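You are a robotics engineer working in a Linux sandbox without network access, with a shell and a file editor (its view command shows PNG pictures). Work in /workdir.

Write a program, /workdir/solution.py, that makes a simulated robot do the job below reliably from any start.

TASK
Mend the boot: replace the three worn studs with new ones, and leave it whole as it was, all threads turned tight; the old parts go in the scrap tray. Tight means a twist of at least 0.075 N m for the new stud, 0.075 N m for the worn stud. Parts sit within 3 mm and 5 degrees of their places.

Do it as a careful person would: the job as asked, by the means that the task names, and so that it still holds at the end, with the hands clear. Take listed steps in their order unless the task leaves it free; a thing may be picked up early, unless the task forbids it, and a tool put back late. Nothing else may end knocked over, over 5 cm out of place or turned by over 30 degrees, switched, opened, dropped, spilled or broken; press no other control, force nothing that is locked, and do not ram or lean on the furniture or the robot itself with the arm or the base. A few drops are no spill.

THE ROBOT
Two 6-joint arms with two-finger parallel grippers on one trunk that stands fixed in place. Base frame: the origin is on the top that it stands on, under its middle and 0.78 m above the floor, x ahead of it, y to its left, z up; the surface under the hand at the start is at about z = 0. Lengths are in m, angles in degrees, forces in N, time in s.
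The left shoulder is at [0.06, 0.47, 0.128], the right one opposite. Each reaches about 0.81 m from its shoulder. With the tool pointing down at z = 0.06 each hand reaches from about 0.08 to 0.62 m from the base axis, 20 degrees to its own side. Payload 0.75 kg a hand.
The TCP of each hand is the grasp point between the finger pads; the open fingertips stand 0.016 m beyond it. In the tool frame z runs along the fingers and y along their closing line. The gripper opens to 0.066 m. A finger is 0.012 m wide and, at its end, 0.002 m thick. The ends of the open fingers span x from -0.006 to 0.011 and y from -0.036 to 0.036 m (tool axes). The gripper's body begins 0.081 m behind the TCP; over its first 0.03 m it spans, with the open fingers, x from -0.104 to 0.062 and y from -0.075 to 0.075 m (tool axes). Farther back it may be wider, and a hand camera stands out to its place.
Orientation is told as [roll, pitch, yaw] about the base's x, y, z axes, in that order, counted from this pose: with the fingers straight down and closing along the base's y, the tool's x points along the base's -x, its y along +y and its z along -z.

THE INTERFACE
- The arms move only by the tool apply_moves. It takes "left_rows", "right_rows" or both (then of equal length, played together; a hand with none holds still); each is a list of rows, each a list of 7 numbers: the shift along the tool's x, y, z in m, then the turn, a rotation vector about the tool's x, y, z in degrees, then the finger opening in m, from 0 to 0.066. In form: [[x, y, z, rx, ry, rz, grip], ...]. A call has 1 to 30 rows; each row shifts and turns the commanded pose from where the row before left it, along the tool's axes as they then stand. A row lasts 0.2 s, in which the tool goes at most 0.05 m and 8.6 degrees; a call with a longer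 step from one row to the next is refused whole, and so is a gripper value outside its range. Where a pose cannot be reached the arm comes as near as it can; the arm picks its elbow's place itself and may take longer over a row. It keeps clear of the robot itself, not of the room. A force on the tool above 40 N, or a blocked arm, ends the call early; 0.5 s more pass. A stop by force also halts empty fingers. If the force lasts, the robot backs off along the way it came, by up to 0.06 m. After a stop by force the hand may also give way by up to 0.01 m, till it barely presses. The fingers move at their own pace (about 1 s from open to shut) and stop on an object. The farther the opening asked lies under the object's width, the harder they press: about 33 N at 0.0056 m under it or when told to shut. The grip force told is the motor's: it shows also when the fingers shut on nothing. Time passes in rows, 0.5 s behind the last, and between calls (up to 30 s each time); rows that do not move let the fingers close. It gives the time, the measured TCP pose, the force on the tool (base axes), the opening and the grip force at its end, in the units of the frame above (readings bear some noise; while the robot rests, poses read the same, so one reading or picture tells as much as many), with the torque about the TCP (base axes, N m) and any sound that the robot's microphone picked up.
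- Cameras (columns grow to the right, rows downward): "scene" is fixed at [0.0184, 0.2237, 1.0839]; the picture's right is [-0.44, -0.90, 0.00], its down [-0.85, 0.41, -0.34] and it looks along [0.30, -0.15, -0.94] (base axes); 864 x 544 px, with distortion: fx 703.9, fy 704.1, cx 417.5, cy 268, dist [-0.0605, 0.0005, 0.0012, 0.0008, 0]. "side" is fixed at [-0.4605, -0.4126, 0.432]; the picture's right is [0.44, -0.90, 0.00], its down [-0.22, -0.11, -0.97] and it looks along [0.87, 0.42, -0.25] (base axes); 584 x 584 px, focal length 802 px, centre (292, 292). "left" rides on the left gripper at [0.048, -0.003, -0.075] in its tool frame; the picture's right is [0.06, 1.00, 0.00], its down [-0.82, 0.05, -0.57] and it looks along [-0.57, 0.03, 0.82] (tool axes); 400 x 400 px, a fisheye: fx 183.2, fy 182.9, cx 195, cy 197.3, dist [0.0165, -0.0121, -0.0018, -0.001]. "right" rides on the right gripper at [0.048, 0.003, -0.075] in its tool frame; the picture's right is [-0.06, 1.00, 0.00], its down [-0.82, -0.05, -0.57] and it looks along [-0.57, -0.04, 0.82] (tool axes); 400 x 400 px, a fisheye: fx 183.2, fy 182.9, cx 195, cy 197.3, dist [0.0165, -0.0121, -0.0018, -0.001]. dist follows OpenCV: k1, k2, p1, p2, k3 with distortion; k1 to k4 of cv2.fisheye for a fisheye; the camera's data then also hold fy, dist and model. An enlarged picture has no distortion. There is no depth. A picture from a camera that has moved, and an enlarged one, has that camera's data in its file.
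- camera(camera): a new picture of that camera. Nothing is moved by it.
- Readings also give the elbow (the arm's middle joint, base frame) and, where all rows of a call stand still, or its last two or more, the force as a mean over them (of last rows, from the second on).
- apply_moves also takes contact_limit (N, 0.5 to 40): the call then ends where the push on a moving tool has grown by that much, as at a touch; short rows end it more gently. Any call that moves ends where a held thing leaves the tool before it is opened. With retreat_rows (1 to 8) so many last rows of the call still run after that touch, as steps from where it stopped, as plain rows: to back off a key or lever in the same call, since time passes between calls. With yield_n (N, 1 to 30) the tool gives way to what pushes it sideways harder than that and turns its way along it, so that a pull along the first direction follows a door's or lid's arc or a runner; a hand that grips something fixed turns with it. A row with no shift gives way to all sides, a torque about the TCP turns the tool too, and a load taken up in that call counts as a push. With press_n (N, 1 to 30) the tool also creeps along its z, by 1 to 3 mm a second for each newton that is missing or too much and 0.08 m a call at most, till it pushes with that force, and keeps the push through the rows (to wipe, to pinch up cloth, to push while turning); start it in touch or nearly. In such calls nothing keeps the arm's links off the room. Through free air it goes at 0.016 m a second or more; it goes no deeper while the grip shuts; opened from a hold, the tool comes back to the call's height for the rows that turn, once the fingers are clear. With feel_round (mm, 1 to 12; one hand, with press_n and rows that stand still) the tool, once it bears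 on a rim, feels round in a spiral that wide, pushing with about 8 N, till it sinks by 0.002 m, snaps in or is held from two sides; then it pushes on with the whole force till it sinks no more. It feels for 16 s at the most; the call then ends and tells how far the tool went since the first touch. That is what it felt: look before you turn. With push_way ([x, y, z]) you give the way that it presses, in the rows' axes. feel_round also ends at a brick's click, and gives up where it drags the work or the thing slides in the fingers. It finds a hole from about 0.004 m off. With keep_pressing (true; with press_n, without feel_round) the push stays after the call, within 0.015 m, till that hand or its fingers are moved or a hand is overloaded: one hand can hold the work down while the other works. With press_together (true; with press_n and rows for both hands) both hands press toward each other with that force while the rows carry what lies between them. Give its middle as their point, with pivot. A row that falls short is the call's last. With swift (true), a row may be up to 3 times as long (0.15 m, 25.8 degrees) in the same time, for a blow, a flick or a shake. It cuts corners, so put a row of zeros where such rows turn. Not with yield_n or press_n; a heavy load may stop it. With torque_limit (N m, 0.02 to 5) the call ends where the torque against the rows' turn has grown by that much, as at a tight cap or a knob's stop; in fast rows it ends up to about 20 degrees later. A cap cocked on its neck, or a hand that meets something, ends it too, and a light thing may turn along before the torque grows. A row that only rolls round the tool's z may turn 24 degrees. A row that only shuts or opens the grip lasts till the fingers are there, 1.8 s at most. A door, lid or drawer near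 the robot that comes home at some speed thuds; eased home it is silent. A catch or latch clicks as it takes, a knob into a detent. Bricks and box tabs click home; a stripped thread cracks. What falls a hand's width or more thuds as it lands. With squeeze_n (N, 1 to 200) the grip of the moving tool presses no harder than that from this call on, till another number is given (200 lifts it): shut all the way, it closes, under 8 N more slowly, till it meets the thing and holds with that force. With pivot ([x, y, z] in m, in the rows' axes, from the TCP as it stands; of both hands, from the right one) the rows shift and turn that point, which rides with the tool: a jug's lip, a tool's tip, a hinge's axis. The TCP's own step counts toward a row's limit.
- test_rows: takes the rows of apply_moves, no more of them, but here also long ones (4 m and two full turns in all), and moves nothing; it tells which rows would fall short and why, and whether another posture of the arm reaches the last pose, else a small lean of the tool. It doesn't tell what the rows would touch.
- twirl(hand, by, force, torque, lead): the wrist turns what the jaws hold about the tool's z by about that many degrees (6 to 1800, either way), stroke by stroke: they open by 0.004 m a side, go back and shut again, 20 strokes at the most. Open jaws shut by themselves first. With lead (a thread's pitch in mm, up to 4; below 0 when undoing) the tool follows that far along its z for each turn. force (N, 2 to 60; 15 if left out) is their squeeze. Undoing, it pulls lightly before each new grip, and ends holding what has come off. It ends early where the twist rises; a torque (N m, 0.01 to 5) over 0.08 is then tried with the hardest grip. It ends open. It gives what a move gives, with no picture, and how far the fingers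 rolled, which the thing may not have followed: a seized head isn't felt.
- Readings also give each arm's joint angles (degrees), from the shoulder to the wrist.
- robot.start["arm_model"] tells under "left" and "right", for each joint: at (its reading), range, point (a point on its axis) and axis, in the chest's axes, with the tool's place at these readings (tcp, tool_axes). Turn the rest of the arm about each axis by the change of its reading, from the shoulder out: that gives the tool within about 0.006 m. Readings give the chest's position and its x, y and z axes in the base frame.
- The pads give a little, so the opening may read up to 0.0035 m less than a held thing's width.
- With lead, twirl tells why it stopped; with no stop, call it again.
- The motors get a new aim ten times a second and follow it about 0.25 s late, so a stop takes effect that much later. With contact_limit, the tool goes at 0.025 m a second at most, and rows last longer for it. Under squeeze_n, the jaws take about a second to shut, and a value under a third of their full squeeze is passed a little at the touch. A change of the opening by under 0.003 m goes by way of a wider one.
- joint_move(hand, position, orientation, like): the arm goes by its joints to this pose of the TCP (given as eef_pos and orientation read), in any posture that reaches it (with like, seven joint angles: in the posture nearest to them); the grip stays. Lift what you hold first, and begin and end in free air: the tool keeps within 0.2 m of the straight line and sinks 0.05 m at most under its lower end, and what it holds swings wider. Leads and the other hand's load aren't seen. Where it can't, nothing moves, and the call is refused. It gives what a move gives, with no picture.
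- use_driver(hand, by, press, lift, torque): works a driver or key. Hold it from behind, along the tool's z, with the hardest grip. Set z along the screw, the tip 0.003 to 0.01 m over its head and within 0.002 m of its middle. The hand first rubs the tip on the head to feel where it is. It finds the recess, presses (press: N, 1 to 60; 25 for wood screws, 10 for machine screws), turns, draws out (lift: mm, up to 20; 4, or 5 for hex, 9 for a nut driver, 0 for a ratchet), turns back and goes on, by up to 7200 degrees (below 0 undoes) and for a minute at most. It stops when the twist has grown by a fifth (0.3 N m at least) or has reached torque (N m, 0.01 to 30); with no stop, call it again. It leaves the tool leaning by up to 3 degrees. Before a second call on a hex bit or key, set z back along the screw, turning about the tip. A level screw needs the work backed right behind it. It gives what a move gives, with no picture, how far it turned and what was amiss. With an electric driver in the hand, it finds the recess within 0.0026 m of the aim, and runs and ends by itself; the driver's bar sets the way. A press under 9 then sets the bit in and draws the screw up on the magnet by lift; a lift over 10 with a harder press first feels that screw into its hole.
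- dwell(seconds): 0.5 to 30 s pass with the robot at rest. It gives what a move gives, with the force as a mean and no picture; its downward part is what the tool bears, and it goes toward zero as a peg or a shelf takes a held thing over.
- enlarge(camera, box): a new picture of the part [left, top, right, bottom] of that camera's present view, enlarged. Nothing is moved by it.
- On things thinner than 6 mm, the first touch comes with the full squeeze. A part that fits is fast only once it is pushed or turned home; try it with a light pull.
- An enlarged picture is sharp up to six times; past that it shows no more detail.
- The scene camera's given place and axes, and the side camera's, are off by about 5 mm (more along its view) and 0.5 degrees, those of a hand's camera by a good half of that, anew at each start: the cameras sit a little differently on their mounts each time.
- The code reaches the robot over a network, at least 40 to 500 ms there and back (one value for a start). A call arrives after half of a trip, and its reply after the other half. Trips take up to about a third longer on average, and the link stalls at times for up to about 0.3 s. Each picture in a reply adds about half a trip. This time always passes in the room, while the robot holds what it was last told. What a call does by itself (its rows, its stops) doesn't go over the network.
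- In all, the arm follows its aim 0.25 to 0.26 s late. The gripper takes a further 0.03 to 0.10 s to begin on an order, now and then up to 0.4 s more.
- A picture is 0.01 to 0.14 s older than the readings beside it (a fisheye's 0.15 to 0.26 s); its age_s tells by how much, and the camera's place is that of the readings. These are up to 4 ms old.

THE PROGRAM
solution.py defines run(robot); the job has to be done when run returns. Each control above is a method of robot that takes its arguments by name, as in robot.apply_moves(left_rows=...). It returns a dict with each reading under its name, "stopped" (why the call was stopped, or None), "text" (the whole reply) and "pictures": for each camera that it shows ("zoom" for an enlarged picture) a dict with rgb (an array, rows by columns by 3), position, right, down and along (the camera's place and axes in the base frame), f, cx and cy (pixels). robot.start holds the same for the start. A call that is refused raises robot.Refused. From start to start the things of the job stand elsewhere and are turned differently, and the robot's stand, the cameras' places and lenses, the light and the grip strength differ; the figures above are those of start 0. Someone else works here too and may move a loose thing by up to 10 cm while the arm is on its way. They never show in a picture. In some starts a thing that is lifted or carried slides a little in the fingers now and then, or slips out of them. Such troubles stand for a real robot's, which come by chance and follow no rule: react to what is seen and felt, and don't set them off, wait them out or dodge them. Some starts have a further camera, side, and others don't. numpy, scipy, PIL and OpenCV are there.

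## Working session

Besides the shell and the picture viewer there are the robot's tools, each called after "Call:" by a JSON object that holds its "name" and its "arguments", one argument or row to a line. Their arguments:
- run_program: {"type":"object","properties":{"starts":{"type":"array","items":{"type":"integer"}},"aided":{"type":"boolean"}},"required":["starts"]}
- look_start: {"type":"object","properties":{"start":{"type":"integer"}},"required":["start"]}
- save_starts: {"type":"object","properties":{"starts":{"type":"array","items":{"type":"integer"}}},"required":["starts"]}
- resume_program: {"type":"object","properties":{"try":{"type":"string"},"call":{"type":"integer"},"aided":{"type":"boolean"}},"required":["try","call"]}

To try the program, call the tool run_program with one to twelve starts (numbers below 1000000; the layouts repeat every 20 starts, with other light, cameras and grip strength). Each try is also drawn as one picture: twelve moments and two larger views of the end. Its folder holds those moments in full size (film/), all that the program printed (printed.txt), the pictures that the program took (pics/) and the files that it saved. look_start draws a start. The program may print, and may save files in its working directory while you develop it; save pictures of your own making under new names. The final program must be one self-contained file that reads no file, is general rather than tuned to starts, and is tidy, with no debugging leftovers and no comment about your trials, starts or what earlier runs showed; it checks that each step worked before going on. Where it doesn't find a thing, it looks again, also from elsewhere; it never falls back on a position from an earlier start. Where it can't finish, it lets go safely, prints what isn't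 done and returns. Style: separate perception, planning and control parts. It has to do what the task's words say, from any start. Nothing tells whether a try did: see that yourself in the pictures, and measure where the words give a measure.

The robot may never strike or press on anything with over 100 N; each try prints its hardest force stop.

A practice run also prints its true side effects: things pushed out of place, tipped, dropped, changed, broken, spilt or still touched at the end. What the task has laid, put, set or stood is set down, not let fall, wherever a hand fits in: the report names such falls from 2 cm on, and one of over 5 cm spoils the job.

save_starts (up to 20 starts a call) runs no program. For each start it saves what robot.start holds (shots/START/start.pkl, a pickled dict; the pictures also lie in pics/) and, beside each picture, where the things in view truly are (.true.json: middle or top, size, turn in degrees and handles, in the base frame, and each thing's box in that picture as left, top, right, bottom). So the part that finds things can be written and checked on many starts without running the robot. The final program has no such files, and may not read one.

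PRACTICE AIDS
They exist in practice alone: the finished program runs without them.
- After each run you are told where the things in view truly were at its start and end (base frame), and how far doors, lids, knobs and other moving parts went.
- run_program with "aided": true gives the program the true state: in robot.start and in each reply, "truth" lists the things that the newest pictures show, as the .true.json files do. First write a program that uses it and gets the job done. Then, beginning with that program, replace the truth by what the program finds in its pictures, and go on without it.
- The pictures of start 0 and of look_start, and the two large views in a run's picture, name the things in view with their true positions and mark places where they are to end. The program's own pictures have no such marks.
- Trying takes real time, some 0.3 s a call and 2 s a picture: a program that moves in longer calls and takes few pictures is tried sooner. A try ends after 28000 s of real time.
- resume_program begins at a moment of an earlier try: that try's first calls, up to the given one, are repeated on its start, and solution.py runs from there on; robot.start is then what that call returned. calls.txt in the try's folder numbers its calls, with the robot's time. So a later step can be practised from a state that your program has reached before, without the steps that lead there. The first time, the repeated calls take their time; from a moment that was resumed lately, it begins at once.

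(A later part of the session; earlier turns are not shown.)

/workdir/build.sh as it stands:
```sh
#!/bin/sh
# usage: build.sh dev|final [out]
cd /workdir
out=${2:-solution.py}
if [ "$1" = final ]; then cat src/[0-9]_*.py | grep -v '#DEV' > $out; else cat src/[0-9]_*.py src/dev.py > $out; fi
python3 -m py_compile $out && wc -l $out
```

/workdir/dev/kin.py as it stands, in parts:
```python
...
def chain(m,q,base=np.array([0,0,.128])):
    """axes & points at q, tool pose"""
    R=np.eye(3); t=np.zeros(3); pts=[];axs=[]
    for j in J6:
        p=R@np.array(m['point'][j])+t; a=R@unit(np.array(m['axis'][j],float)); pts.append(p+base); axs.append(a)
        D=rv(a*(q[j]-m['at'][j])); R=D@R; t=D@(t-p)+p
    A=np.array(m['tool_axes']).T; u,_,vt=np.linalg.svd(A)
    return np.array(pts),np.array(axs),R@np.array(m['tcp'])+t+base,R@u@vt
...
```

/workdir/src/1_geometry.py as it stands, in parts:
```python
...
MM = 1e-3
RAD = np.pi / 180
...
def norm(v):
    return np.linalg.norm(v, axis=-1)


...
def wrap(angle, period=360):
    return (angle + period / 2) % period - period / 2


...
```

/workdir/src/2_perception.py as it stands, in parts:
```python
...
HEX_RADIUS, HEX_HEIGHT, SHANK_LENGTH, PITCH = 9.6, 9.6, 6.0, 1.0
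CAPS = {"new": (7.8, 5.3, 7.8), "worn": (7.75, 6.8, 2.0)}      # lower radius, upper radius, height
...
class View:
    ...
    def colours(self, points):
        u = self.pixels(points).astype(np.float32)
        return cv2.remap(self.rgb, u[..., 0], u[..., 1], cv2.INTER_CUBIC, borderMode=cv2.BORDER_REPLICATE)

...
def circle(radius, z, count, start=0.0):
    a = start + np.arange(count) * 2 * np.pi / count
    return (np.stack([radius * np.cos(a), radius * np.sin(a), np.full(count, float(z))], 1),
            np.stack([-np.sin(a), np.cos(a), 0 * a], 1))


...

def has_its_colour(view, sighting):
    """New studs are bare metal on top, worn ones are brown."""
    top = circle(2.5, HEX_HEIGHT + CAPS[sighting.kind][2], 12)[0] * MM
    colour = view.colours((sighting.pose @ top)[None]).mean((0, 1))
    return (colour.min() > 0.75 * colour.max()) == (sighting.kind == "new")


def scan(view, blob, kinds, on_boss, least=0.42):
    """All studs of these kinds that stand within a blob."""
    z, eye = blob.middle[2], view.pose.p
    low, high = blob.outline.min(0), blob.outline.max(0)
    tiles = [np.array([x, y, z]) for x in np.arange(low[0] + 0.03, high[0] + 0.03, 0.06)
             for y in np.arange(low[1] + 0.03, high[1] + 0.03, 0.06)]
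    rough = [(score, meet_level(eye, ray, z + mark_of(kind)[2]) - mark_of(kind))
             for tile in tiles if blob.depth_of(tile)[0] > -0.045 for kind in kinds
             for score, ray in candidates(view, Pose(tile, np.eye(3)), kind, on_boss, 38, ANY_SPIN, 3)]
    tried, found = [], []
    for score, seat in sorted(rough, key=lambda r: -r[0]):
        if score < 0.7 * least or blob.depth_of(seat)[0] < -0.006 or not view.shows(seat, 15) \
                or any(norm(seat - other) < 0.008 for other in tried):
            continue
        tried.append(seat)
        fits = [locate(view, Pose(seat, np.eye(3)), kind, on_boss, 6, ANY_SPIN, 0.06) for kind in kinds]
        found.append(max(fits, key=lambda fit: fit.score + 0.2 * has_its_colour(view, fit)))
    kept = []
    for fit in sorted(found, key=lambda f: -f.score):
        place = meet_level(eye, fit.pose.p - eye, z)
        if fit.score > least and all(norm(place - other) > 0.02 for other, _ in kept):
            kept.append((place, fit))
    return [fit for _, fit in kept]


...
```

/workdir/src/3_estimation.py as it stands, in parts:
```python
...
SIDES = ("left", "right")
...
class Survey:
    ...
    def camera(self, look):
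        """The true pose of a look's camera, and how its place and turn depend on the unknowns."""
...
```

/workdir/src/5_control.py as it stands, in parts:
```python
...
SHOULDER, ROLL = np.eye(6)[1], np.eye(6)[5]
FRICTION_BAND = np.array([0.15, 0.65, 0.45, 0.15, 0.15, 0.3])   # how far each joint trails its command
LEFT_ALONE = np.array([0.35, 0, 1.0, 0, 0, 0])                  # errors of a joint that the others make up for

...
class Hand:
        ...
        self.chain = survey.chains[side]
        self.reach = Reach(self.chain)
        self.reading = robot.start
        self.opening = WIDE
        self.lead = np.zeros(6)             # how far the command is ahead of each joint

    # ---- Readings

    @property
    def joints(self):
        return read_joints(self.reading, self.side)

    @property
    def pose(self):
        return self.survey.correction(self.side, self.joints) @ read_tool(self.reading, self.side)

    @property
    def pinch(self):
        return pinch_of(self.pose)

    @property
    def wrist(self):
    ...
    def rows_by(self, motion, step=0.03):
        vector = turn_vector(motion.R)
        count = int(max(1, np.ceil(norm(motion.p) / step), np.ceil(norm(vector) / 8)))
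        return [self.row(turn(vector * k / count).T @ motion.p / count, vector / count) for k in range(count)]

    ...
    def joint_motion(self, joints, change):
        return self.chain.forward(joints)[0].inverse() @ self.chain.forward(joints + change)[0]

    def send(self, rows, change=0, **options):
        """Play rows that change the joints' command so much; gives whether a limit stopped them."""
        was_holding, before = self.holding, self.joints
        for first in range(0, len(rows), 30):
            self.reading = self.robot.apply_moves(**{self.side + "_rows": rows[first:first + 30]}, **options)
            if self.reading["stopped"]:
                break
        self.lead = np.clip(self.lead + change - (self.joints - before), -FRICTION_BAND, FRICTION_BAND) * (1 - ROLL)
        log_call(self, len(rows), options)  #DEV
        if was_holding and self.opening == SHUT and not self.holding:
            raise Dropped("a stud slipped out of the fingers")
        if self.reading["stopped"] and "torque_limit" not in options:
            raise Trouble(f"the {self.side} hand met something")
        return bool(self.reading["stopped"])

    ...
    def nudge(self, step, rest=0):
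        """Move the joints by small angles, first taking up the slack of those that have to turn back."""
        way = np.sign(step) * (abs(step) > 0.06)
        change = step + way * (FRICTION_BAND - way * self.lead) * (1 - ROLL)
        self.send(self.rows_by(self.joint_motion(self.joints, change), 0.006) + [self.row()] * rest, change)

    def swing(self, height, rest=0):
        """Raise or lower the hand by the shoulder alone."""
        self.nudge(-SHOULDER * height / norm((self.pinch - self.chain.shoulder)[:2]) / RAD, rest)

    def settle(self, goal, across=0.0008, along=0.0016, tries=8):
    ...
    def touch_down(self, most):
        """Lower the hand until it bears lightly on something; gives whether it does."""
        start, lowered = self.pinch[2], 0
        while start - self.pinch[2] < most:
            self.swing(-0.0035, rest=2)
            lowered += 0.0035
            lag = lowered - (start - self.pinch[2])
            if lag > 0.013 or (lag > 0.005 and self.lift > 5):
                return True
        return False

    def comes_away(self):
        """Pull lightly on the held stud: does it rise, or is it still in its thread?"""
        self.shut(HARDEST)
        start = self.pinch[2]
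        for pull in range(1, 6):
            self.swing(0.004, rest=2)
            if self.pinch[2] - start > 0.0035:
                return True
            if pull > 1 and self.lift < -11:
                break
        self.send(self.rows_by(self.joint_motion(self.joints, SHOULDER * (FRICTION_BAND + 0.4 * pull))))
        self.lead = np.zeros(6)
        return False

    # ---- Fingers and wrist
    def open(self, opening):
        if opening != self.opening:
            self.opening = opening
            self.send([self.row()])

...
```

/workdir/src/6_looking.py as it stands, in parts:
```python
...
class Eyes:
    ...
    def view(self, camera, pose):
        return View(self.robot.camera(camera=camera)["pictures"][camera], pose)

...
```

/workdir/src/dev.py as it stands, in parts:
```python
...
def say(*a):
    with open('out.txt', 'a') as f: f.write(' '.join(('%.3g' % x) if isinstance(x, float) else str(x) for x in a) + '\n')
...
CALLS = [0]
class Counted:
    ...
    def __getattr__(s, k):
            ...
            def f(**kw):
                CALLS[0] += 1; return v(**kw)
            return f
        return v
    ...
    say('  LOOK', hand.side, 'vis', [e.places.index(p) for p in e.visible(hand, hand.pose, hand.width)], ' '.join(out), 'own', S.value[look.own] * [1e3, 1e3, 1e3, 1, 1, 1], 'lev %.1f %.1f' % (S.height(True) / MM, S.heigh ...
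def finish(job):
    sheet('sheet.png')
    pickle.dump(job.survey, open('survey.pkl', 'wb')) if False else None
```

View /workdir/runs/016_start19/film.png

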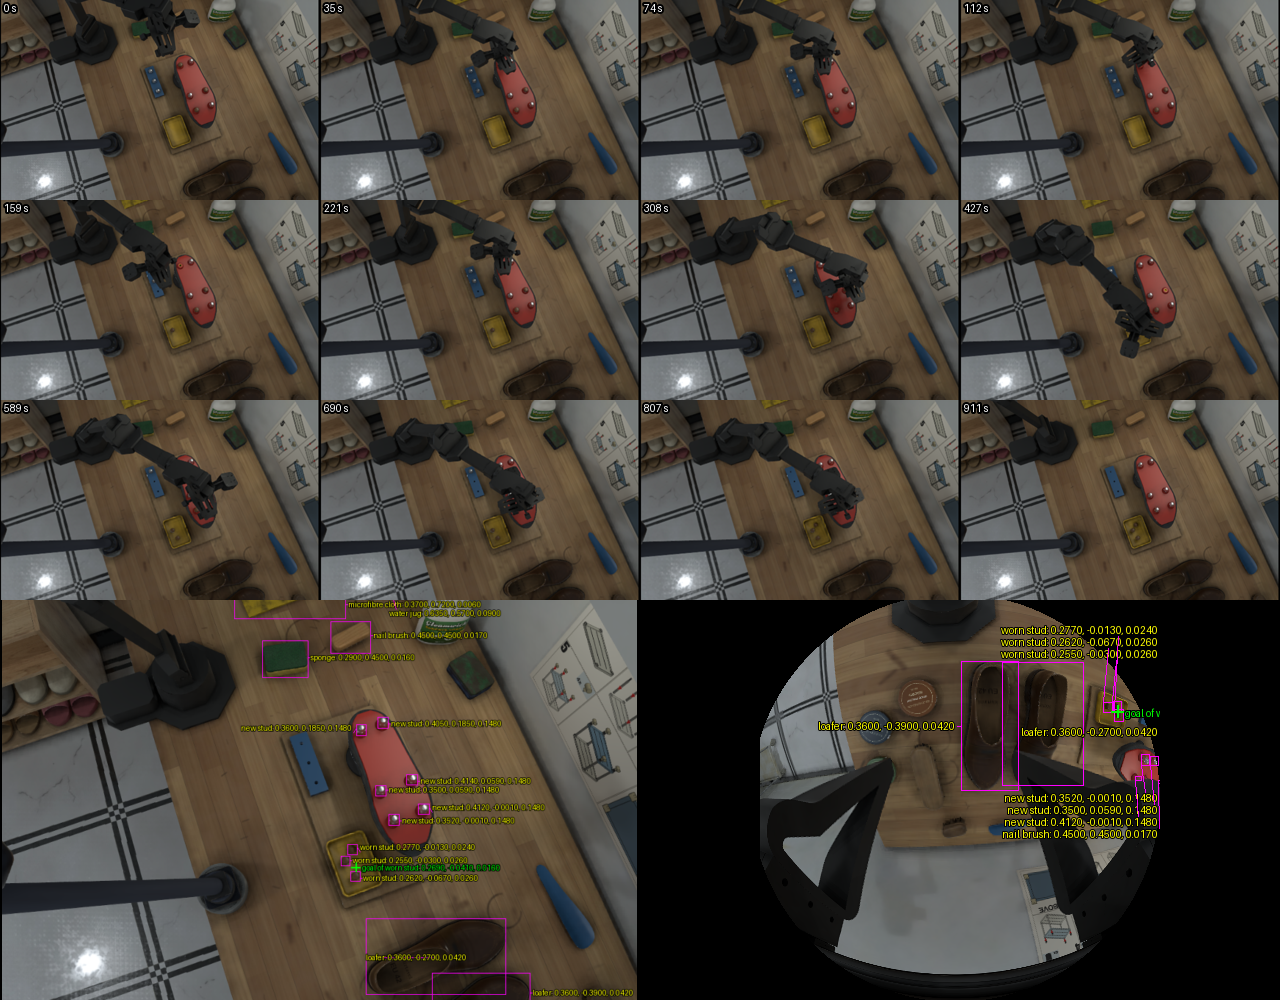

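```bash
cd /workdir && python3 - <<'EOF'
import re
def sub(f,a,b):
    s=open(f).read(); assert s.count(a)==1,(f,a,s.count(a)); open(f,'w').write(s.replace(a,b))
c='src/5_control.py'
sub(c,"""        self.lead = np.clip(self.lead + change - (self.joints - before), -FRICTION_BAND, FRICTION_BAND) * (1 - ROLL)
""","""        moved = self.joints - before
        lead = np.where(abs(moved) > 0.15, np.sign(moved), self.lead + change - moved)
        self.lead = np.clip(lead, -FRICTION_BAND, FRICTION_BAND) * (1 - ROLL)
""")
sub(c,"""        start, lowered = self.pinch[2], 0
        while start - self.pinch[2] < most:
            self.swing(-0.0035, rest=2)
            lowered += 0.0035
            lag = lowered - (start - self.pinch[2])
            if lag > 0.013 or (lag > 0.005 and self.lift > 5):
                return True
        return False
""","""        start, lag = self.pinch[2], 0
        step = 0.4 * RAD * self.lever
        while start - self.pinch[2] < most:
            before = self.pinch[2]
            self.swing(-step, rest=2)
            lag = max(0, lag + 1 - (before - self.pinch[2]) / step)
            if lag > 4.5 or (lag > 0.6 and self.lift > 5.5):
                return True
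        return False
""")
sub(c,"""        self.nudge(-SHOULDER * height / norm((self.pinch - self.chain.shoulder)[:2]) / RAD, rest)
""","""        self.nudge(-SHOULDER * height / self.lever / RAD, rest)
""")
sub(c,"""    @property
    def wrist(self):""","""    @property
    def lever(self):
        return norm((self.pinch - self.chain.shoulder)[:2])

    @property
    def wrist(self):""")
sub(c,"""        self.send(self.rows_by(self.joint_motion(self.joints, SHOULDER * (FRICTION_BAND + 0.4 * pull))))
        self.lead = np.zeros(6)
        return False
""","""        stretch = min(0.4 * pull, max(0, -self.lift) * self.lever / SHOULDER_STIFFNESS)
        self.send(self.rows_by(self.joint_motion(self.joints, SHOULDER * (FRICTION_BAND + stretch))))
        self.lead = np.zeros(6)
        return False
""")
sub(c,"""LEFT_ALONE =""","""SHOULDER_STIFFNESS = 5.0                                        # N m per degree
LEFT_ALONE =""")
p='src/2_perception.py'
sub(p,'''def has_its_colour(view, sighting):
    """New studs are bare metal on top, worn ones are brown."""
    top = circle(2.5, HEX_HEIGHT + CAPS[sighting.kind][2], 12)[0] * MM
    colour = view.colours((sighting.pose @ top)[None]).mean((0, 1))
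    return (colour.min() > 0.75 * colour.max()) == (sighting.kind == "new")
''','''def looks_worn(view, sighting):
    """Worn studs are brown all over, new ones are bare metal."""
    top = np.vstack([circle(radius, HEX_HEIGHT + 2, 24)[0] for radius in (2, 3.5, 5, 6.5, 7.5)]) * MM
    hue, saturation, _ = cv2.cvtColor(view.colours((sighting.pose @ top)[None]).astype(np.float32) / 255,
                                      cv2.COLOR_RGB2HSV)[0].T
    return np.mean((hue > 12) & (hue < 55) & (saturation > 0.2)) > 0.52
''')
sub(p,"fit.score + 0.2 * has_its_colour(view, fit)","fit.score + 0.3 * (looks_worn(view, fit) == (fit.kind == \"worn\"))")
sub(p,"least=0.42","least=0.38")
d='src/dev.py'
sub(d,"""                CALLS[0] += 1; return v(**kw)
""","""                CALLS[0] += 1; r = v(**kw); watch(r); return r
""")
open(d,'a').write('''
LAST = {}
def watch(r):
    tools = [np.array(r[s + '_eef_pos']) for s in SIDES if s + '_eef_pos' in r]
    for t in r.get('truth', []):
        if 'centre' not in t: continue
        c = np.array(t['centre']); name = t['name']
        if 'stud' in name:
            if tools and min(norm(c - p) for p in tools) < .05: continue
            old = LAST.setdefault(name, [])
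            if CALLS[0] > 12 and all(norm(c - o) > .004 for o in old): say('  MOVED', name, c / MM, t['yaw'], t['tilt'], '#%d' % CALLS[0])
            if all(norm(c - o) > .002 for o in old): old.append(c)
        elif name in ('scrap tray', 'iron last', 'black football boot'):
            if name in LAST and (norm(c - LAST[name][0]) > .0025 or abs(wrap(t['yaw'] - LAST[name][1])) > 1.5):
                say('  MOVED', name, (c - LAST[name][0]) / MM, t['yaw'], '#%d' % CALLS[0]); del LAST[name]
            LAST.setdefault(name, (c, t['yaw']))
''')
sub(d,"""def finish(job):
""","""def finish(job):
    for cam in ('scene', 'left', 'right'): job.eyes.robot.camera(camera=cam)
""")
EOF
sh build.sh dev && python3 dev/k1.py | awk '{print $1}' | tr '\n' ' ' | sed 's/runs/\nruns/g' | cut -c1-90
```

```text
1580 solution.py

runs/013_start117/pics/003_zoom.png worn new worn new worn new 
runs/013_start158/pics/003_zoom.png worn new worn new worn new 
runs/013_start22/pics/003_zoom.png worn new worn new worn new 
runs/013_start43/pics/003_zoom.png worn new worn new worn new 
runs/013_start67/pics/003_zoom.png worn new worn new worn new 
runs/013_start90/pics/003_zoom.png worn new worn new worn new 
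runs/016_start0/pics/004_zoom.png worn new worn new worn new 
runs/016_start1/pics/007_zoom.png new worn worn new worn new 
runs/016_start16/pics/004_zoom.png worn new worn new worn new 
runs/016_start19/pics/004_zoom.png worn new worn new worn new 
```

Call:
{"name": "run_program", "arguments": {
  "starts": [200,201,202,203,204,205,207,210,216,219,228,233],
  "aided": true
}}

```text
start 200: the program ran to its end; ended at 828 s after 541 calls; force stops 0; side effects: none; picture: runs/017_start200/film.png
truly, at the start (base frame, m): new stud middle [0.405, 0.035, 0.148], turned 180.0 degrees; new stud middle [0.255, 0.09, 0.032], turned 180.0 degrees; new stud middle [0.255, 0.043, 0.032], turned 180.0 degrees; new stud middle [0.35, -0.091, 0.148], turned 180.0 degrees; new stud middle [0.412, -0.151, 0.148], turned 180.0 degrees; new stud middle [0.255, -0.004, 0.032], turned 180.0 degrees; worn stud middle [0.36, 0.035, 0.145], turned 180.0 degrees; worn stud middle [0.414, -0.091, 0.145], turned 180.0 degrees; worn stud middle [0.352, -0.151, 0.145], turned 180.0 degrees; scrap tray top [0.268, -0.19, 0.016], turned 180.0 degrees; black football boot middle [0.383, -0.071, 0.078], turned 180.0 degrees; scrap tray middle [0.268, -0.19, 0.023], turned 180.0 degrees; microfibre cloth middle [0.37, 0.57, 0.006]; iron last middle [0.33, -0.07, 0.051], turned 180.0 degrees; sponge middle [0.29, 0.3, 0.016]; loafer middle [0.36, -0.42, 0.042], turned 0.0 degrees
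truly, at the end (base frame, m): new stud middle [0.405, 0.035, 0.148], turned 180.0 degrees; new stud middle [0.36, 0.035, 0.148], turned -141.0 degrees; new stud middle [0.414, -0.091, 0.148], turned -98.0 degrees; new stud middle [0.35, -0.091, 0.148], turned 180.0 degrees; new stud middle [0.412, -0.151, 0.148], turned 180.0 degrees; new stud middle [0.352, -0.151, 0.148], turned -157.0 degrees; worn stud middle [0.258, -0.167, 0.024], turned 69.0 degrees; worn stud middle [0.264, -0.192, 0.024], turned -58.0 degrees; worn stud middle [0.252, -0.234, 0.024], turned -13.0 degrees; scrap tray top [0.267, -0.188, 0.016], turned 180.0 degrees; loafer middle [0.36, -0.54, 0.042], turned 0.0 degrees; loafer middle [0.36, -0.42, 0.042], turned 0.0 degrees; microfibre cloth middle [0.37, 0.57, 0.006]; sponge middle [0.29, 0.3, 0.016]; nail brush middle [0.45, 0.3, 0.017], turned 10.0 degrees; spray bottle trigger middle [0.616, 0.262, 0.225], turned to -0.0 degrees (shut 0.0, open 20.0)
truly, parts that move: spray bottle trigger turns from 0 (shut) to 20 (open) degrees: -0 at the start, -0 to -0 on the way, -0 at the end; middle drawer of the bench slides from 0 (shut) to 360 (open) mm: 0 at the start, 0 to 0 on the way, 0 at the end

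start 201: the program ran to its end; ended at 297 s after 199 calls; force stops 0; side effects: none; picture: runs/017_start201/film.png
truly, at the start (base frame, m): new stud middle [0.405, 0.135, 0.148], turned 180.0 degrees; new stud middle [0.255, 0.19, 0.032], turned 180.0 degrees; new stud middle [0.255, 0.143, 0.032], turned 180.0 degrees; new stud middle [0.35, 0.009, 0.148], turned 180.0 degrees; new stud middle [0.412, -0.051, 0.148], turned 180.0 degrees; new stud middle [0.255, 0.096, 0.032], turned 180.0 degrees; worn stud middle [0.36, 0.135, 0.145], turned 180.0 degrees; worn stud middle [0.414, 0.009, 0.145], turned 180.0 degrees; worn stud middle [0.352, -0.051, 0.145], turned 180.0 degrees; scrap tray top [0.268, -0.09, 0.016], turned 180.0 degrees; black football boot middle [0.383, 0.029, 0.078], turned 180.0 degrees; loafer middle [0.36, -0.44, 0.042], turned 0.0 degrees; iron last middle [0.33, 0.03, 0.051], turned 180.0 degrees; loafer middle [0.36, -0.32, 0.042], turned 0.0 degrees; sponge middle [0.29, 0.4, 0.016]; spray bottle trigger middle [0.616, 0.363, 0.225], turned to -0.0 degrees (shut 0.0, open 20.0)
truly, at the end (base frame, m): new stud middle [0.405, 0.135, 0.148], turned -180.0 degrees; new stud middle [0.36, 0.135, 0.148], turned -133.0 degrees; new stud middle [0.255, 0.143, 0.032], turned -180.0 degrees; new stud middle [0.35, 0.009, 0.148], turned -180.0 degrees; new stud middle [0.412, -0.051, 0.148], turned -180.0 degrees; new stud middle [0.255, 0.096, 0.032], turned 180.0 degrees; worn stud middle [0.249, -0.066, 0.024], turned 114.0 degrees; worn stud middle [0.414, 0.009, 0.145], turned -180.0 degrees; worn stud middle [0.352, -0.051, 0.145], turned -180.0 degrees; scrap tray top [0.268, -0.09, 0.016], turned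 180.0 degrees; black football boot middle [0.383, 0.03, 0.078], turned -180.0 degrees; iron last middle [0.33, 0.03, 0.051], turned -180.0 degrees; scrap tray middle [0.268, -0.09, 0.023], turned 180.0 degrees; loafer middle [0.36, -0.44, 0.042], turned 0.0 degrees; loafer middle [0.36, -0.32, 0.042], turned 0.0 degrees; worn sponge middle [0.675, 0.22, 0.016]
truly, parts that move: spray bottle trigger turns from 0 (shut) to 20 (open) degrees: -0 at the start, -0 to -0 on the way, -0 at the end
Not done: the fingers did not get round a stud

start 202: the program ran to its end; ended at 1018 s after 572 calls; force stops 0; side effects: none; picture: runs/017_start202/film.png
truly, at the start (base frame, m): new stud middle [0.405, 0.035, 0.148], turned 180.0 degrees; new stud middle [0.255, 0.09, 0.032], turned 180.0 degrees; new stud middle [0.255, 0.043, 0.032], turned 180.0 degrees; new stud middle [0.35, -0.091, 0.148], turned 180.0 degrees; new stud middle [0.412, -0.151, 0.148], turned 180.0 degrees; new stud middle [0.255, -0.004, 0.032], turned 180.0 degrees; worn stud middle [0.36, 0.035, 0.145], turned 180.0 degrees; worn stud middle [0.414, -0.091, 0.145], turned 180.0 degrees; worn stud middle [0.352, -0.151, 0.145], turned 180.0 degrees; scrap tray top [0.268, -0.19, 0.016], turned 180.0 degrees; black football boot middle [0.383, -0.071, 0.078], turned 180.0 degrees; scrap tray middle [0.268, -0.19, 0.023], turned 180.0 degrees; iron last middle [0.33, -0.07, 0.051], turned 180.0 degrees; loafer middle [0.36, -0.42, 0.042], turned 0.0 degrees; sponge middle [0.29, 0.3, 0.016]; spray bottle trigger middle [0.616, 0.262, 0.225], turned to -0.0 degrees (shut 0.0, open 20.0)
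truly, at the end (base frame, m): new stud middle [0.405, 0.035, 0.148], turned 180.0 degrees; new stud middle [0.36, 0.035, 0.148], turned -140.0 degrees; new stud middle [0.353, -0.151, 0.148], turned -97.0 degrees; new stud middle [0.351, -0.091, 0.148], turned 180.0 degrees; new stud middle [0.413, -0.151, 0.148], turned 180.0 degrees; new stud middle [0.415, -0.091, 0.148], turned -158.0 degrees; worn stud middle [0.249, -0.153, 0.024], turned 52.0 degrees; worn stud middle [0.249, -0.182, 0.024], turned -66.0 degrees; worn stud middle [0.26, -0.214, 0.026], turned -71.0 degrees; scrap tray top [0.268, -0.186, 0.016], turned 179.0 degrees; loafer middle [0.36, -0.42, 0.042], turned 0.0 degrees; loafer middle [0.36, -0.54, 0.042], turned 0.0 degrees; microfibre cloth middle [0.37, 0.57, 0.006]; sponge middle [0.29, 0.3, 0.016]; nail brush middle [0.45, 0.3, 0.017], turned 10.0 degrees; spray bottle trigger middle [0.616, 0.262, 0.225], turned to -0.0 degrees (shut 0.0, open 20.0)
truly, parts that move: spray bottle trigger turns from 0 (shut) to 20 (open) degrees: -0 at the start, -0 to -0 on the way, -0 at the end

start 203: the program ran to its end; ended at 755 s after 396 calls; force stops 0; side effects: none; picture: runs/017_start203/film.png
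truly, at the start (base frame, m): new stud middle [0.405, 0.135, 0.148], turned 180.0 degrees; new stud middle [0.255, 0.19, 0.032], turned 180.0 degrees; new stud middle [0.255, 0.143, 0.032], turned 180.0 degrees; new stud middle [0.35, 0.009, 0.148], turned 180.0 degrees; new stud middle [0.412, -0.051, 0.148], turned 180.0 degrees; new stud middle [0.255, 0.096, 0.032], turned 180.0 degrees; worn stud middle [0.36, 0.135, 0.145], turned 180.0 degrees; worn stud middle [0.414, 0.009, 0.145], turned 180.0 degrees; worn stud middle [0.352, -0.051, 0.145], turned 180.0 degrees; scrap tray top [0.268, -0.09, 0.016], turned 180.0 degrees; black football boot middle [0.383, 0.029, 0.078], turned 180.0 degrees; scrap tray middle [0.268, -0.09, 0.023], turned 180.0 degrees; iron last middle [0.33, 0.03, 0.051], turned 180.0 degrees; loafer middle [0.36, -0.32, 0.042], turned 0.0 degrees; sponge middle [0.29, 0.4, 0.016]; spray bottle trigger middle [0.616, 0.362, 0.225], turned to -0.0 degrees (shut 0.0, open 20.0)
truly, at the end (base frame, m): new stud middle [0.405, 0.135, 0.148], turned 180.0 degrees; new stud middle [0.36, 0.135, 0.148], turned -129.0 degrees; new stud middle [0.255, 0.143, 0.032], turned 180.0 degrees; new stud middle [0.35, 0.009, 0.148], turned 180.0 degrees; new stud middle [0.412, -0.051, 0.148], turned 180.0 degrees; new stud middle [0.352, -0.051, 0.148], turned -149.0 degrees; worn stud middle [0.248, -0.063, 0.024], turned 115.0 degrees; worn stud middle [0.414, 0.009, 0.146], turned 6.0 degrees; worn stud middle [0.259, -0.118, 0.026], turned -59.0 degrees; scrap tray top [0.268, -0.09, 0.016], turned 180.0 degrees; black football boot middle [0.383, 0.029, 0.078], turned 180.0 degrees; iron last middle [0.33, 0.03, 0.051], turned 180.0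 degrees; scrap tray middle [0.268, -0.09, 0.023], turned 180.0 degrees; loafer middle [0.36, -0.44, 0.042], turned 0.0 degrees; loafer middle [0.36, -0.32, 0.042], turned 0.0 degrees; worn sponge middle [0.675, 0.22, 0.016]
truly, parts that move: spray bottle trigger turns from 0 (shut) to 20 (open) degrees: -0 at the start, -0 to -0 on the way, -0 at the end
Not done: a stud slipped out of the fingers

start 204: the program ran to its end; ended at 325 s after 171 calls; force stops 0; side effects: none; picture: runs/017_start204/film.png
truly, at the start (base frame, m): new stud middle [0.405, 0.135, 0.148], turned 180.0 degrees; new stud middle [0.255, 0.19, 0.032], turned 180.0 degrees; new stud middle [0.255, 0.143, 0.032], turned 180.0 degrees; new stud middle [0.35, 0.009, 0.148], turned 180.0 degrees; new stud middle [0.412, -0.051, 0.148], turned 180.0 degrees; new stud middle [0.255, 0.096, 0.032], turned 180.0 degrees; worn stud middle [0.36, 0.135, 0.145], turned 180.0 degrees; worn stud middle [0.414, 0.009, 0.145], turned 180.0 degrees; worn stud middle [0.352, -0.051, 0.145], turned 180.0 degrees; scrap tray top [0.268, -0.09, 0.016], turned 180.0 degrees; black football boot middle [0.383, 0.029, 0.078], turned 180.0 degrees; scrap tray middle [0.268, -0.09, 0.023], turned 180.0 degrees; iron last middle [0.33, 0.03, 0.051], turned 180.0 degrees; loafer middle [0.36, -0.32, 0.042], turned 0.0 degrees; sponge middle [0.29, 0.4, 0.016]; spray bottle trigger middle [0.616, 0.362, 0.225], turned to -0.0 degrees (shut 0.0, open 20.0)
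truly, at the end (base frame, m): new stud middle [0.406, 0.134, 0.148], turned 180.0 degrees; new stud middle [0.361, 0.134, 0.148], turned -167.0 degrees; new stud middle [0.256, 0.143, 0.032], turned 180.0 degrees; new stud middle [0.351, 0.008, 0.148], turned 180.0 degrees; new stud middle [0.413, -0.052, 0.148], turned 180.0 degrees; new stud middle [0.256, 0.096, 0.032], turned 180.0 degrees; worn stud middle [0.248, -0.066, 0.024], turned -58.0 degrees; worn stud middle [0.415, 0.008, 0.145], turned 180.0 degrees; worn stud middle [0.353, -0.052, 0.145], turned 180.0 degrees; scrap tray top [0.269, -0.09, 0.016], turned 180.0 degrees; black football boot middle [0.385, 0.029, 0.078], turned 180.0 degrees; iron last middle [0.331, 0.029, 0.051], turned 180.0 degrees; scrap tray middle [0.269, -0.09, 0.023], turned 180.0 degrees; loafer middle [0.36, -0.44, 0.042], turned 0.0 degrees; sponge middle [0.29, 0.4, 0.016]; nail brush middle [0.45, 0.4, 0.017], turned 10.0 degrees
truly, parts that move: spray bottle trigger turns from 0 (shut) to 20 (open) degrees: -0 at the start, -0 to -0 on the way, -0 at the end; middle drawer of the bench slides from 0 (shut) to 360 (open) mm: 0 at the start, 0 to 0 on the way, 0 at the end
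Not done: a stud slipped out of the fingers

start 205: the program ran to its end; ended at 362 s after 222 calls; force stops 0; side effects: worn stud is still touched; picture: runs/017_start205/film.png
truly, at the start (base frame, m): new stud middle [0.405, 0.135, 0.148], turned 180.0 degrees; new stud middle [0.255, 0.19, 0.032], turned 180.0 degrees; new stud middle [0.255, 0.143, 0.032], turned 180.0 degrees; new stud middle [0.35, 0.009, 0.148], turned 180.0 degrees; new stud middle [0.412, -0.051, 0.148], turned 180.0 degrees; new stud middle [0.255, 0.096, 0.032], turned 180.0 degrees; worn stud middle [0.36, 0.135, 0.145], turned 180.0 degrees; worn stud middle [0.414, 0.009, 0.145], turned 180.0 degrees; worn stud middle [0.352, -0.051, 0.145], turned 180.0 degrees; scrap tray top [0.268, -0.09, 0.016], turned 180.0 degrees; black football boot middle [0.383, 0.029, 0.078], turned 180.0 degrees; scrap tray middle [0.268, -0.09, 0.023], turned 180.0 degrees; iron last middle [0.33, 0.03, 0.051], turned 180.0 degrees; sponge middle [0.29, 0.4, 0.016]; spray bottle trigger middle [0.616, 0.362, 0.225], turned to -0.0 degrees (shut 0.0, open 20.0); loafer middle [0.36, -0.32, 0.042], turned 0.0 degrees
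truly, at the end (base frame, m): new stud middle [0.405, 0.135, 0.148], turned 180.0 degrees; new stud middle [0.255, 0.19, 0.032], turned 180.0 degrees; new stud middle [0.36, 0.135, 0.148], turned 107.0 degrees; new stud middle [0.35, 0.009, 0.148], turned 180.0 degrees; new stud middle [0.412, -0.051, 0.148], turned 180.0 degrees; new stud middle [0.255, 0.096, 0.032], turned 180.0 degrees; worn stud middle [0.245, -0.065, 0.024], turned 144.0 degrees; worn stud middle [0.414, 0.009, 0.145], turned -6.0 degrees; worn stud middle [0.352, -0.051, 0.145], turned 180.0 degrees; scrap tray top [0.268, -0.09, 0.016], turned 180.0 degrees; black football boot middle [0.384, 0.029, 0.078], turned 180.0 degrees; iron last middle [0.33, 0.03, 0.051], turned 180.0 degrees; scrap tray middle [0.268, -0.09, 0.023], turned 180.0 degrees; loafer middle [0.36, -0.44, 0.042], turned 0.0 degrees; loafer middle [0.36, -0.32, 0.042], turned 0.0 degrees; worn sponge middle [0.675, 0.22, 0.016]
truly, parts that move: spray bottle trigger turns from 0 (shut) to 20 (open) degrees: -0 at the start, -0 to -0 on the way, -0 at the end; right drawer of the bench slides from 0 (shut) to 360 (open) mm: 0 at the start, 0 to 0 on the way, 0 at the end
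Not done: a stud slipped out of the fingers

start 207: the program ran to its end; ended at 198 s after 129 calls; force stops 0; side effects: stud is still touched; picture: runs/017_start207/film.png
truly, at the start (base frame, m): new stud middle [0.405, 0.135, 0.148], turned 180.0 degrees; new stud middle [0.255, 0.19, 0.032], turned 180.0 degrees; new stud middle [0.255, 0.143, 0.032], turned 180.0 degrees; new stud middle [0.35, 0.009, 0.148], turned 180.0 degrees; new stud middle [0.412, -0.051, 0.148], turned 180.0 degrees; new stud middle [0.255, 0.096, 0.032], turned 180.0 degrees; worn stud middle [0.36, 0.135, 0.145], turned 180.0 degrees; worn stud middle [0.414, 0.009, 0.145], turned 180.0 degrees; worn stud middle [0.352, -0.051, 0.145], turned 180.0 degrees; scrap tray top [0.268, -0.09, 0.016], turned 180.0 degrees; black football boot middle [0.383, 0.029, 0.078], turned 180.0 degrees; scrap tray middle [0.268, -0.09, 0.023], turned 180.0 degrees; iron last middle [0.33, 0.03, 0.051], turned 180.0 degrees; sponge middle [0.29, 0.4, 0.016]; spray bottle trigger middle [0.616, 0.362, 0.225], turned to -0.0 degrees (shut 0.0, open 20.0); loafer middle [0.36, -0.32, 0.042], turned 0.0 degrees
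truly, at the end (base frame, m): new stud middle [0.405, 0.135, 0.148], turned 180.0 degrees; new stud middle [0.361, 0.134, 0.162], turned 137.0 degrees; new stud middle [0.255, 0.143, 0.032], turned 180.0 degrees; new stud middle [0.35, 0.009, 0.148], turned 180.0 degrees; new stud middle [0.412, -0.051, 0.148], turned 180.0 degrees; new stud middle [0.255, 0.096, 0.032], turned 180.0 degrees; worn stud middle [0.266, -0.081, 0.024], turned -29.0 degrees; worn stud middle [0.414, 0.009, 0.145], turned 180.0 degrees; worn stud middle [0.352, -0.051, 0.145], turned 180.0 degrees; scrap tray top [0.268, -0.09, 0.016], turned 180.0 degrees; black football boot middle [0.383, 0.029, 0.078], turned 180.0 degrees; iron last middle [0.33, 0.03, 0.051], turned 180.0 degrees; scrap tray middle [0.268, -0.09, 0.023], turned 180.0 degrees; loafer middle [0.36, -0.44, 0.042], turned 0.0 degrees; sponge middle [0.29, 0.4, 0.016]; nail brush middle [0.45, 0.4, 0.017], turned 10.0 degrees
truly, parts that move: spray bottle trigger turns from 0 (shut) to 20 (open) degrees: -0 at the start, -0 to -0 on the way, -0 at the end; middle drawer of the bench slides from 0 (shut) to 360 (open) mm: 0 at the start, 0 to 0 on the way, 0 at the end
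Not done: a new stud did not catch its thread

start 210: the program ran to its end; ended at 803 s after 492 calls; force stops 0; side effects: none; picture: runs/017_start210/film.png
truly, at the start (base frame, m): new stud middle [0.405, 0.085, 0.148], turned 180.0 degrees; new stud middle [0.255, 0.14, 0.032], turned 180.0 degrees; new stud middle [0.255, 0.093, 0.032], turned 180.0 degrees; new stud middle [0.35, -0.041, 0.148], turned 180.0 degrees; new stud middle [0.412, -0.101, 0.148], turned 180.0 degrees; new stud middle [0.255, 0.046, 0.032], turned 180.0 degrees; worn stud middle [0.36, 0.085, 0.145], turned 180.0 degrees; worn stud middle [0.414, -0.041, 0.145], turned 180.0 degrees; worn stud middle [0.352, -0.101, 0.145], turned 180.0 degrees; scrap tray top [0.268, -0.14, 0.016], turned 180.0 degrees; black football boot middle [0.383, -0.021, 0.078], turned 180.0 degrees; scrap tray middle [0.268, -0.14, 0.023], turned 180.0 degrees; iron last middle [0.33, -0.02, 0.051], turned 180.0 degrees; sponge middle [0.29, 0.35, 0.016]; loafer middle [0.36, -0.37, 0.042], turned 0.0 degrees; spray bottle trigger middle [0.616, 0.312, 0.225], turned to -0.0 degrees (shut 0.0, open 20.0)
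truly, at the end (base frame, m): new stud middle [0.404, 0.085, 0.148], turned -180.0 degrees; new stud middle [0.359, 0.085, 0.148], turned -136.0 degrees; new stud middle [0.255, 0.093, 0.032], turned 180.0 degrees; new stud middle [0.35, -0.041, 0.148], turned 180.0 degrees; new stud middle [0.412, -0.101, 0.148], turned 180.0 degrees; new stud middle [0.414, -0.041, 0.148], turned -169.0 degrees; worn stud middle [0.257, -0.11, 0.024], turned 45.0 degrees; worn stud middle [0.256, -0.163, 0.026], turned -64.0 degrees; worn stud middle [0.259, -0.14, 0.024], turned -49.0 degrees; scrap tray top [0.268, -0.138, 0.016], turned 180.0 degrees; iron last middle [0.33, -0.02, 0.051], turned 180.0 degrees; black football boot middle [0.383, -0.021, 0.078], turned 180.0 degrees; middle drawer of the bench middle [0.19, 0.0, -0.127], slid to 0.0 (shut 0.0, open 0.36); scrap tray middle [0.268, -0.138, 0.023], turned 180.0 degrees; sponge middle [0.29, 0.35, 0.016]; nail brush middle [0.45, 0.35, 0.017], turned 10.0 degrees
truly, parts that move: spray bottle trigger turns from 0 (shut) to 20 (open) degrees: -0 at the start, -0 to -0 on the way, -0 at the end; middle drawer of the bench slides from 0 (shut) to 360 (open) mm: 0 at the start, 0 to 0 on the way, 0 at the end
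Not done: the fingers did not get round a stud

start 216: the program ran to its end; ended at 920 s after 517 calls; force stops 0; side effects: none; picture: runs/017_start216/film.png
truly, at the start (base frame, m): new stud middle [0.405, 0.235, 0.148], turned 180.0 degrees; new stud middle [0.255, 0.29, 0.032], turned 180.0 degrees; new stud middle [0.255, 0.243, 0.032], turned 180.0 degrees; new stud middle [0.35, 0.109, 0.148], turned 180.0 degrees; new stud middle [0.412, 0.049, 0.148], turned 180.0 degrees; new stud middle [0.255, 0.196, 0.032], turned 180.0 degrees; worn stud middle [0.36, 0.235, 0.145], turned 180.0 degrees; worn stud middle [0.414, 0.109, 0.145], turned 180.0 degrees; worn stud middle [0.352, 0.049, 0.145], turned 180.0 degrees; scrap tray top [0.268, 0.01, 0.016], turned 180.0 degrees; black football boot middle [0.383, 0.129, 0.078], turned 180.0 degrees; iron last middle [0.33, 0.13, 0.051], turned 180.0 degrees; loafer middle [0.36, -0.34, 0.042], turned 0.0 degrees; scrap tray middle [0.268, 0.01, 0.023], turned 180.0 degrees; loafer middle [0.36, -0.22, 0.042], turned 0.0 degrees; sponge middle [0.29, 0.5, 0.016]
truly, at the end (base frame, m): new stud middle [0.405, 0.235, 0.148], turned 180.0 degrees; new stud middle [0.415, 0.109, 0.148], turned -131.0 degrees; new stud middle [0.352, 0.049, 0.148], turned 102.0 degrees; new stud middle [0.351, 0.109, 0.148], turned -180.0 degrees; new stud middle [0.412, 0.049, 0.148], turned 180.0 degrees; new stud middle [0.36, 0.235, 0.148], turned 116.0 degrees; worn stud middle [0.259, 0.04, 0.024], turned -31.0 degrees; worn stud middle [0.259, 0.01, 0.026], turned 53.0 degrees; worn stud middle [0.276, -0.025, 0.024], turned 77.0 degrees; scrap tray top [0.269, 0.01, 0.016], turned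 180.0 degrees; sponge middle [0.29, 0.5, 0.016]; loafer middle [0.36, -0.34, 0.042], turned 0.0 degrees; spray bottle trigger middle [0.616, 0.463, 0.225], turned to -0.0 degrees (shut 0.0, open 20.0); nail brush middle [0.45, 0.5, 0.017], turned 10.0 degrees; loafer middle [0.36, -0.22, 0.042], turned 0.0 degrees; black football boot middle [0.384, 0.129, 0.078], turned 180.0 degrees
truly, parts that move: spray bottle trigger turns from 0 (shut) to 20 (open) degrees: -0 at the start, -0 to -0 on the way, -0 at the end; middle drawer of the bench slides from 0 (shut) to 360 (open) mm: 0 at the start, 0 to 0 on the way, 0 at the end

start 219: the program ran to its end; ended at 779 s after 489 calls; force stops 0; side effects: stud is still touched; picture: runs/017_start219/film.png
truly, at the start (base frame, m): new stud middle [0.405, 0.185, 0.148], turned 180.0 degrees; new stud middle [0.255, 0.24, 0.032], turned 180.0 degrees; new stud middle [0.255, 0.193, 0.032], turned 180.0 degrees; new stud middle [0.35, 0.059, 0.148], turned 180.0 degrees; new stud middle [0.412, -0.001, 0.148], turned 180.0 degrees; new stud middle [0.255, 0.146, 0.032], turned 180.0 degrees; worn stud middle [0.36, 0.185, 0.145], turned 180.0 degrees; worn stud middle [0.414, 0.059, 0.145], turned 180.0 degrees; worn stud middle [0.352, -0.001, 0.145], turned 180.0 degrees; scrap tray top [0.268, -0.04, 0.016], turned 180.0 degrees; black football boot middle [0.383, 0.079, 0.078], turned 180.0 degrees; loafer middle [0.36, -0.39, 0.042], turned 0.0 degrees; iron last middle [0.33, 0.08, 0.051], turned 180.0 degrees; loafer middle [0.36, -0.27, 0.042], turned 0.0 degrees; sponge middle [0.29, 0.45, 0.016]; scrap tray middle [0.268, -0.04, 0.023], turned 180.0 degrees
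truly, at the end (base frame, m): new stud middle [0.405, 0.185, 0.148], turned 180.0 degrees; new stud middle [0.35, -0.003, 0.158], turned 127.0 degrees; new stud middle [0.414, 0.059, 0.148], turned 91.0 degrees; new stud middle [0.35, 0.059, 0.148], turned 180.0 degrees; new stud middle [0.412, -0.001, 0.148], turned 180.0 degrees; new stud middle [0.36, 0.185, 0.148], turned 112.0 degrees; worn stud middle [0.253, -0.017, 0.024], turned 114.0 degrees; worn stud middle [0.259, -0.05, 0.026], turned 110.0 degrees; worn stud middle [0.277, -0.006, 0.024], turned 47.0 degrees; scrap tray top [0.268, -0.04, 0.016], turned 180.0 degrees; black football boot middle [0.384, 0.079, 0.078], turned 180.0 degrees; scrap tray middle [0.268, -0.04, 0.023], turned 180.0 degrees; iron last middle [0.33, 0.08, 0.051], turned 180.0 degrees; loafer middle [0.36, -0.27, 0.042], turned 0.0 degrees; loafer middle [0.36, -0.39, 0.042], turned 0.0 degrees; middle drawer of the bench middle [0.19, 0.1, -0.127], slid to 0.0 (shut 0.0, open 0.36)
truly, parts that move: spray bottle trigger turns from 0 (shut) to 20 (open) degrees: -0 at the start, -0 to -0 on the way, -0 at the end; middle drawer of the bench slides from 0 (shut) to 360 (open) mm: 0 at the start, 0 to 0 on the way, 0 at the end
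Not done: a new stud did not catch its thread

start 228: the program ran to its end; ended at 321 s after 209 calls; force stops 0; side effects: none; picture: runs/017_start228/film.png
truly, at the start (base frame, m): new stud middle [0.405, 0.135, 0.148], turned 180.0 degrees; new stud middle [0.255, 0.19, 0.032], turned 180.0 degrees; new stud middle [0.255, 0.143, 0.032], turned 180.0 degrees; new stud middle [0.35, 0.009, 0.148], turned 180.0 degrees; new stud middle [0.412, -0.051, 0.148], turned 180.0 degrees; new stud middle [0.255, 0.096, 0.032], turned 180.0 degrees; worn stud middle [0.36, 0.135, 0.145], turned 180.0 degrees; worn stud middle [0.414, 0.009, 0.145], turned 180.0 degrees; worn stud middle [0.352, -0.051, 0.145], turned 180.0 degrees; scrap tray top [0.268, -0.09, 0.016], turned 180.0 degrees; black football boot middle [0.383, 0.029, 0.078], turned 180.0 degrees; scrap tray middle [0.268, -0.09, 0.023], turned 180.0 degrees; iron last middle [0.33, 0.03, 0.051], turned 180.0 degrees; loafer middle [0.36, -0.32, 0.042], turned 0.0 degrees; sponge middle [0.29, 0.4, 0.016]; spray bottle trigger middle [0.616, 0.362, 0.225], turned to -0.0 degrees (shut 0.0, open 20.0)
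truly, at the end (base frame, m): new stud middle [0.405, 0.135, 0.148], turned 180.0 degrees; new stud middle [0.255, 0.19, 0.032], turned 180.0 degrees; new stud middle [0.36, 0.135, 0.148], turned 107.0 degrees; new stud middle [0.35, 0.009, 0.148], turned 180.0 degrees; new stud middle [0.412, -0.051, 0.148], turned 180.0 degrees; new stud middle [0.255, 0.096, 0.032], turned 180.0 degrees; worn stud middle [0.252, -0.065, 0.024], turned 111.0 degrees; worn stud middle [0.414, 0.009, 0.147], turned 101.0 degrees; worn stud middle [0.352, -0.051, 0.145], turned 180.0 degrees; scrap tray top [0.268, -0.09, 0.016], turned 180.0 degrees; black football boot middle [0.383, 0.029, 0.078], turned 180.0 degrees; iron last middle [0.33, 0.03, 0.051], turned 180.0 degrees; scrap tray middle [0.268, -0.09, 0.023], turned 180.0 degrees; loafer middle [0.36, -0.44, 0.042], turned 0.0 degrees; loafer middle [0.36, -0.32, 0.042], turned 0.0 degrees; worn sponge middle [0.675, 0.22, 0.016]
truly, parts that move: spray bottle trigger turns from 0 (shut) to 20 (open) degrees: -0 at the start, -0 to -0 on the way, -0 at the end; middle drawer of the bench slides from 0 (shut) to 360 (open) mm: 0 at the start, 0 to 0 on the way, 0 at the end
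Not done: the fingers lost their place on a stud

start 233: the program ran to its end; ended at 801 s after 507 calls; force stops 0; side effects: stud is still touched; picture: runs/017_start233/film.png
truly, at the start (base frame, m): new stud middle [0.405, 0.035, 0.148], turned 180.0 degrees; new stud middle [0.255, 0.09, 0.032], turned 180.0 degrees; new stud middle [0.255, 0.043, 0.032], turned 180.0 degrees; new stud middle [0.35, -0.091, 0.148], turned 180.0 degrees; new stud middle [0.412, -0.151, 0.148], turned 180.0 degrees; new stud middle [0.255, -0.004, 0.032], turned 180.0 degrees; worn stud middle [0.36, 0.035, 0.145], turned 180.0 degrees; worn stud middle [0.414, -0.091, 0.145], turned 180.0 degrees; worn stud middle [0.352, -0.151, 0.145], turned 180.0 degrees; scrap tray top [0.268, -0.19, 0.016], turned 180.0 degrees; black football boot middle [0.383, -0.071, 0.078], turned 180.0 degrees; scrap tray middle [0.268, -0.19, 0.023], turned 180.0 degrees; iron last middle [0.33, -0.07, 0.051], turned 180.0 degrees; loafer middle [0.36, -0.42, 0.042], turned 0.0 degrees; sponge middle [0.29, 0.3, 0.016]; spray bottle trigger middle [0.616, 0.262, 0.225], turned to -0.0 degrees (shut 0.0, open 20.0)
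truly, at the end (base frame, m): new stud middle [0.405, 0.035, 0.148], turned -180.0 degrees; new stud middle [0.361, 0.033, 0.159], turned 130.0 degrees; new stud middle [0.415, -0.091, 0.148], turned -142.0 degrees; new stud middle [0.351, -0.091, 0.148], turned -180.0 degrees; new stud middle [0.413, -0.151, 0.148], turned -180.0 degrees; new stud middle [0.353, -0.151, 0.148], turned -156.0 degrees; worn stud middle [0.283, -0.155, 0.024], turned 33.0 degrees; worn stud middle [0.251, -0.196, 0.024], turned -38.0 degrees; worn stud middle [0.261, -0.213, 0.026], turned -71.0 degrees; scrap tray top [0.269, -0.185, 0.016], turned -180.0 degrees; black football boot middle [0.384, -0.07, 0.078], turned -180.0 degrees; iron last middle [0.331, -0.07, 0.051], turned -180.0 degrees; scrap tray middle [0.269, -0.185, 0.023], turned -180.0 degrees; loafer middle [0.36, -0.42, 0.042], turned 0.0 degrees; loafer middle [0.36, -0.54, 0.042], turned 0.0 degrees; sponge middle [0.29, 0.3, 0.016]
truly, parts that move: spray bottle trigger turns from 0 (shut) to 20 (open) degrees: -0 at the start, -0 to -0 on the way, -0 at the end; middle drawer of the bench slides from 0 (shut) to 360 (open) mm: 0 at the start, 0 to 0 on the way, 0 at the end
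Not done: a new stud did not catch its thread
```

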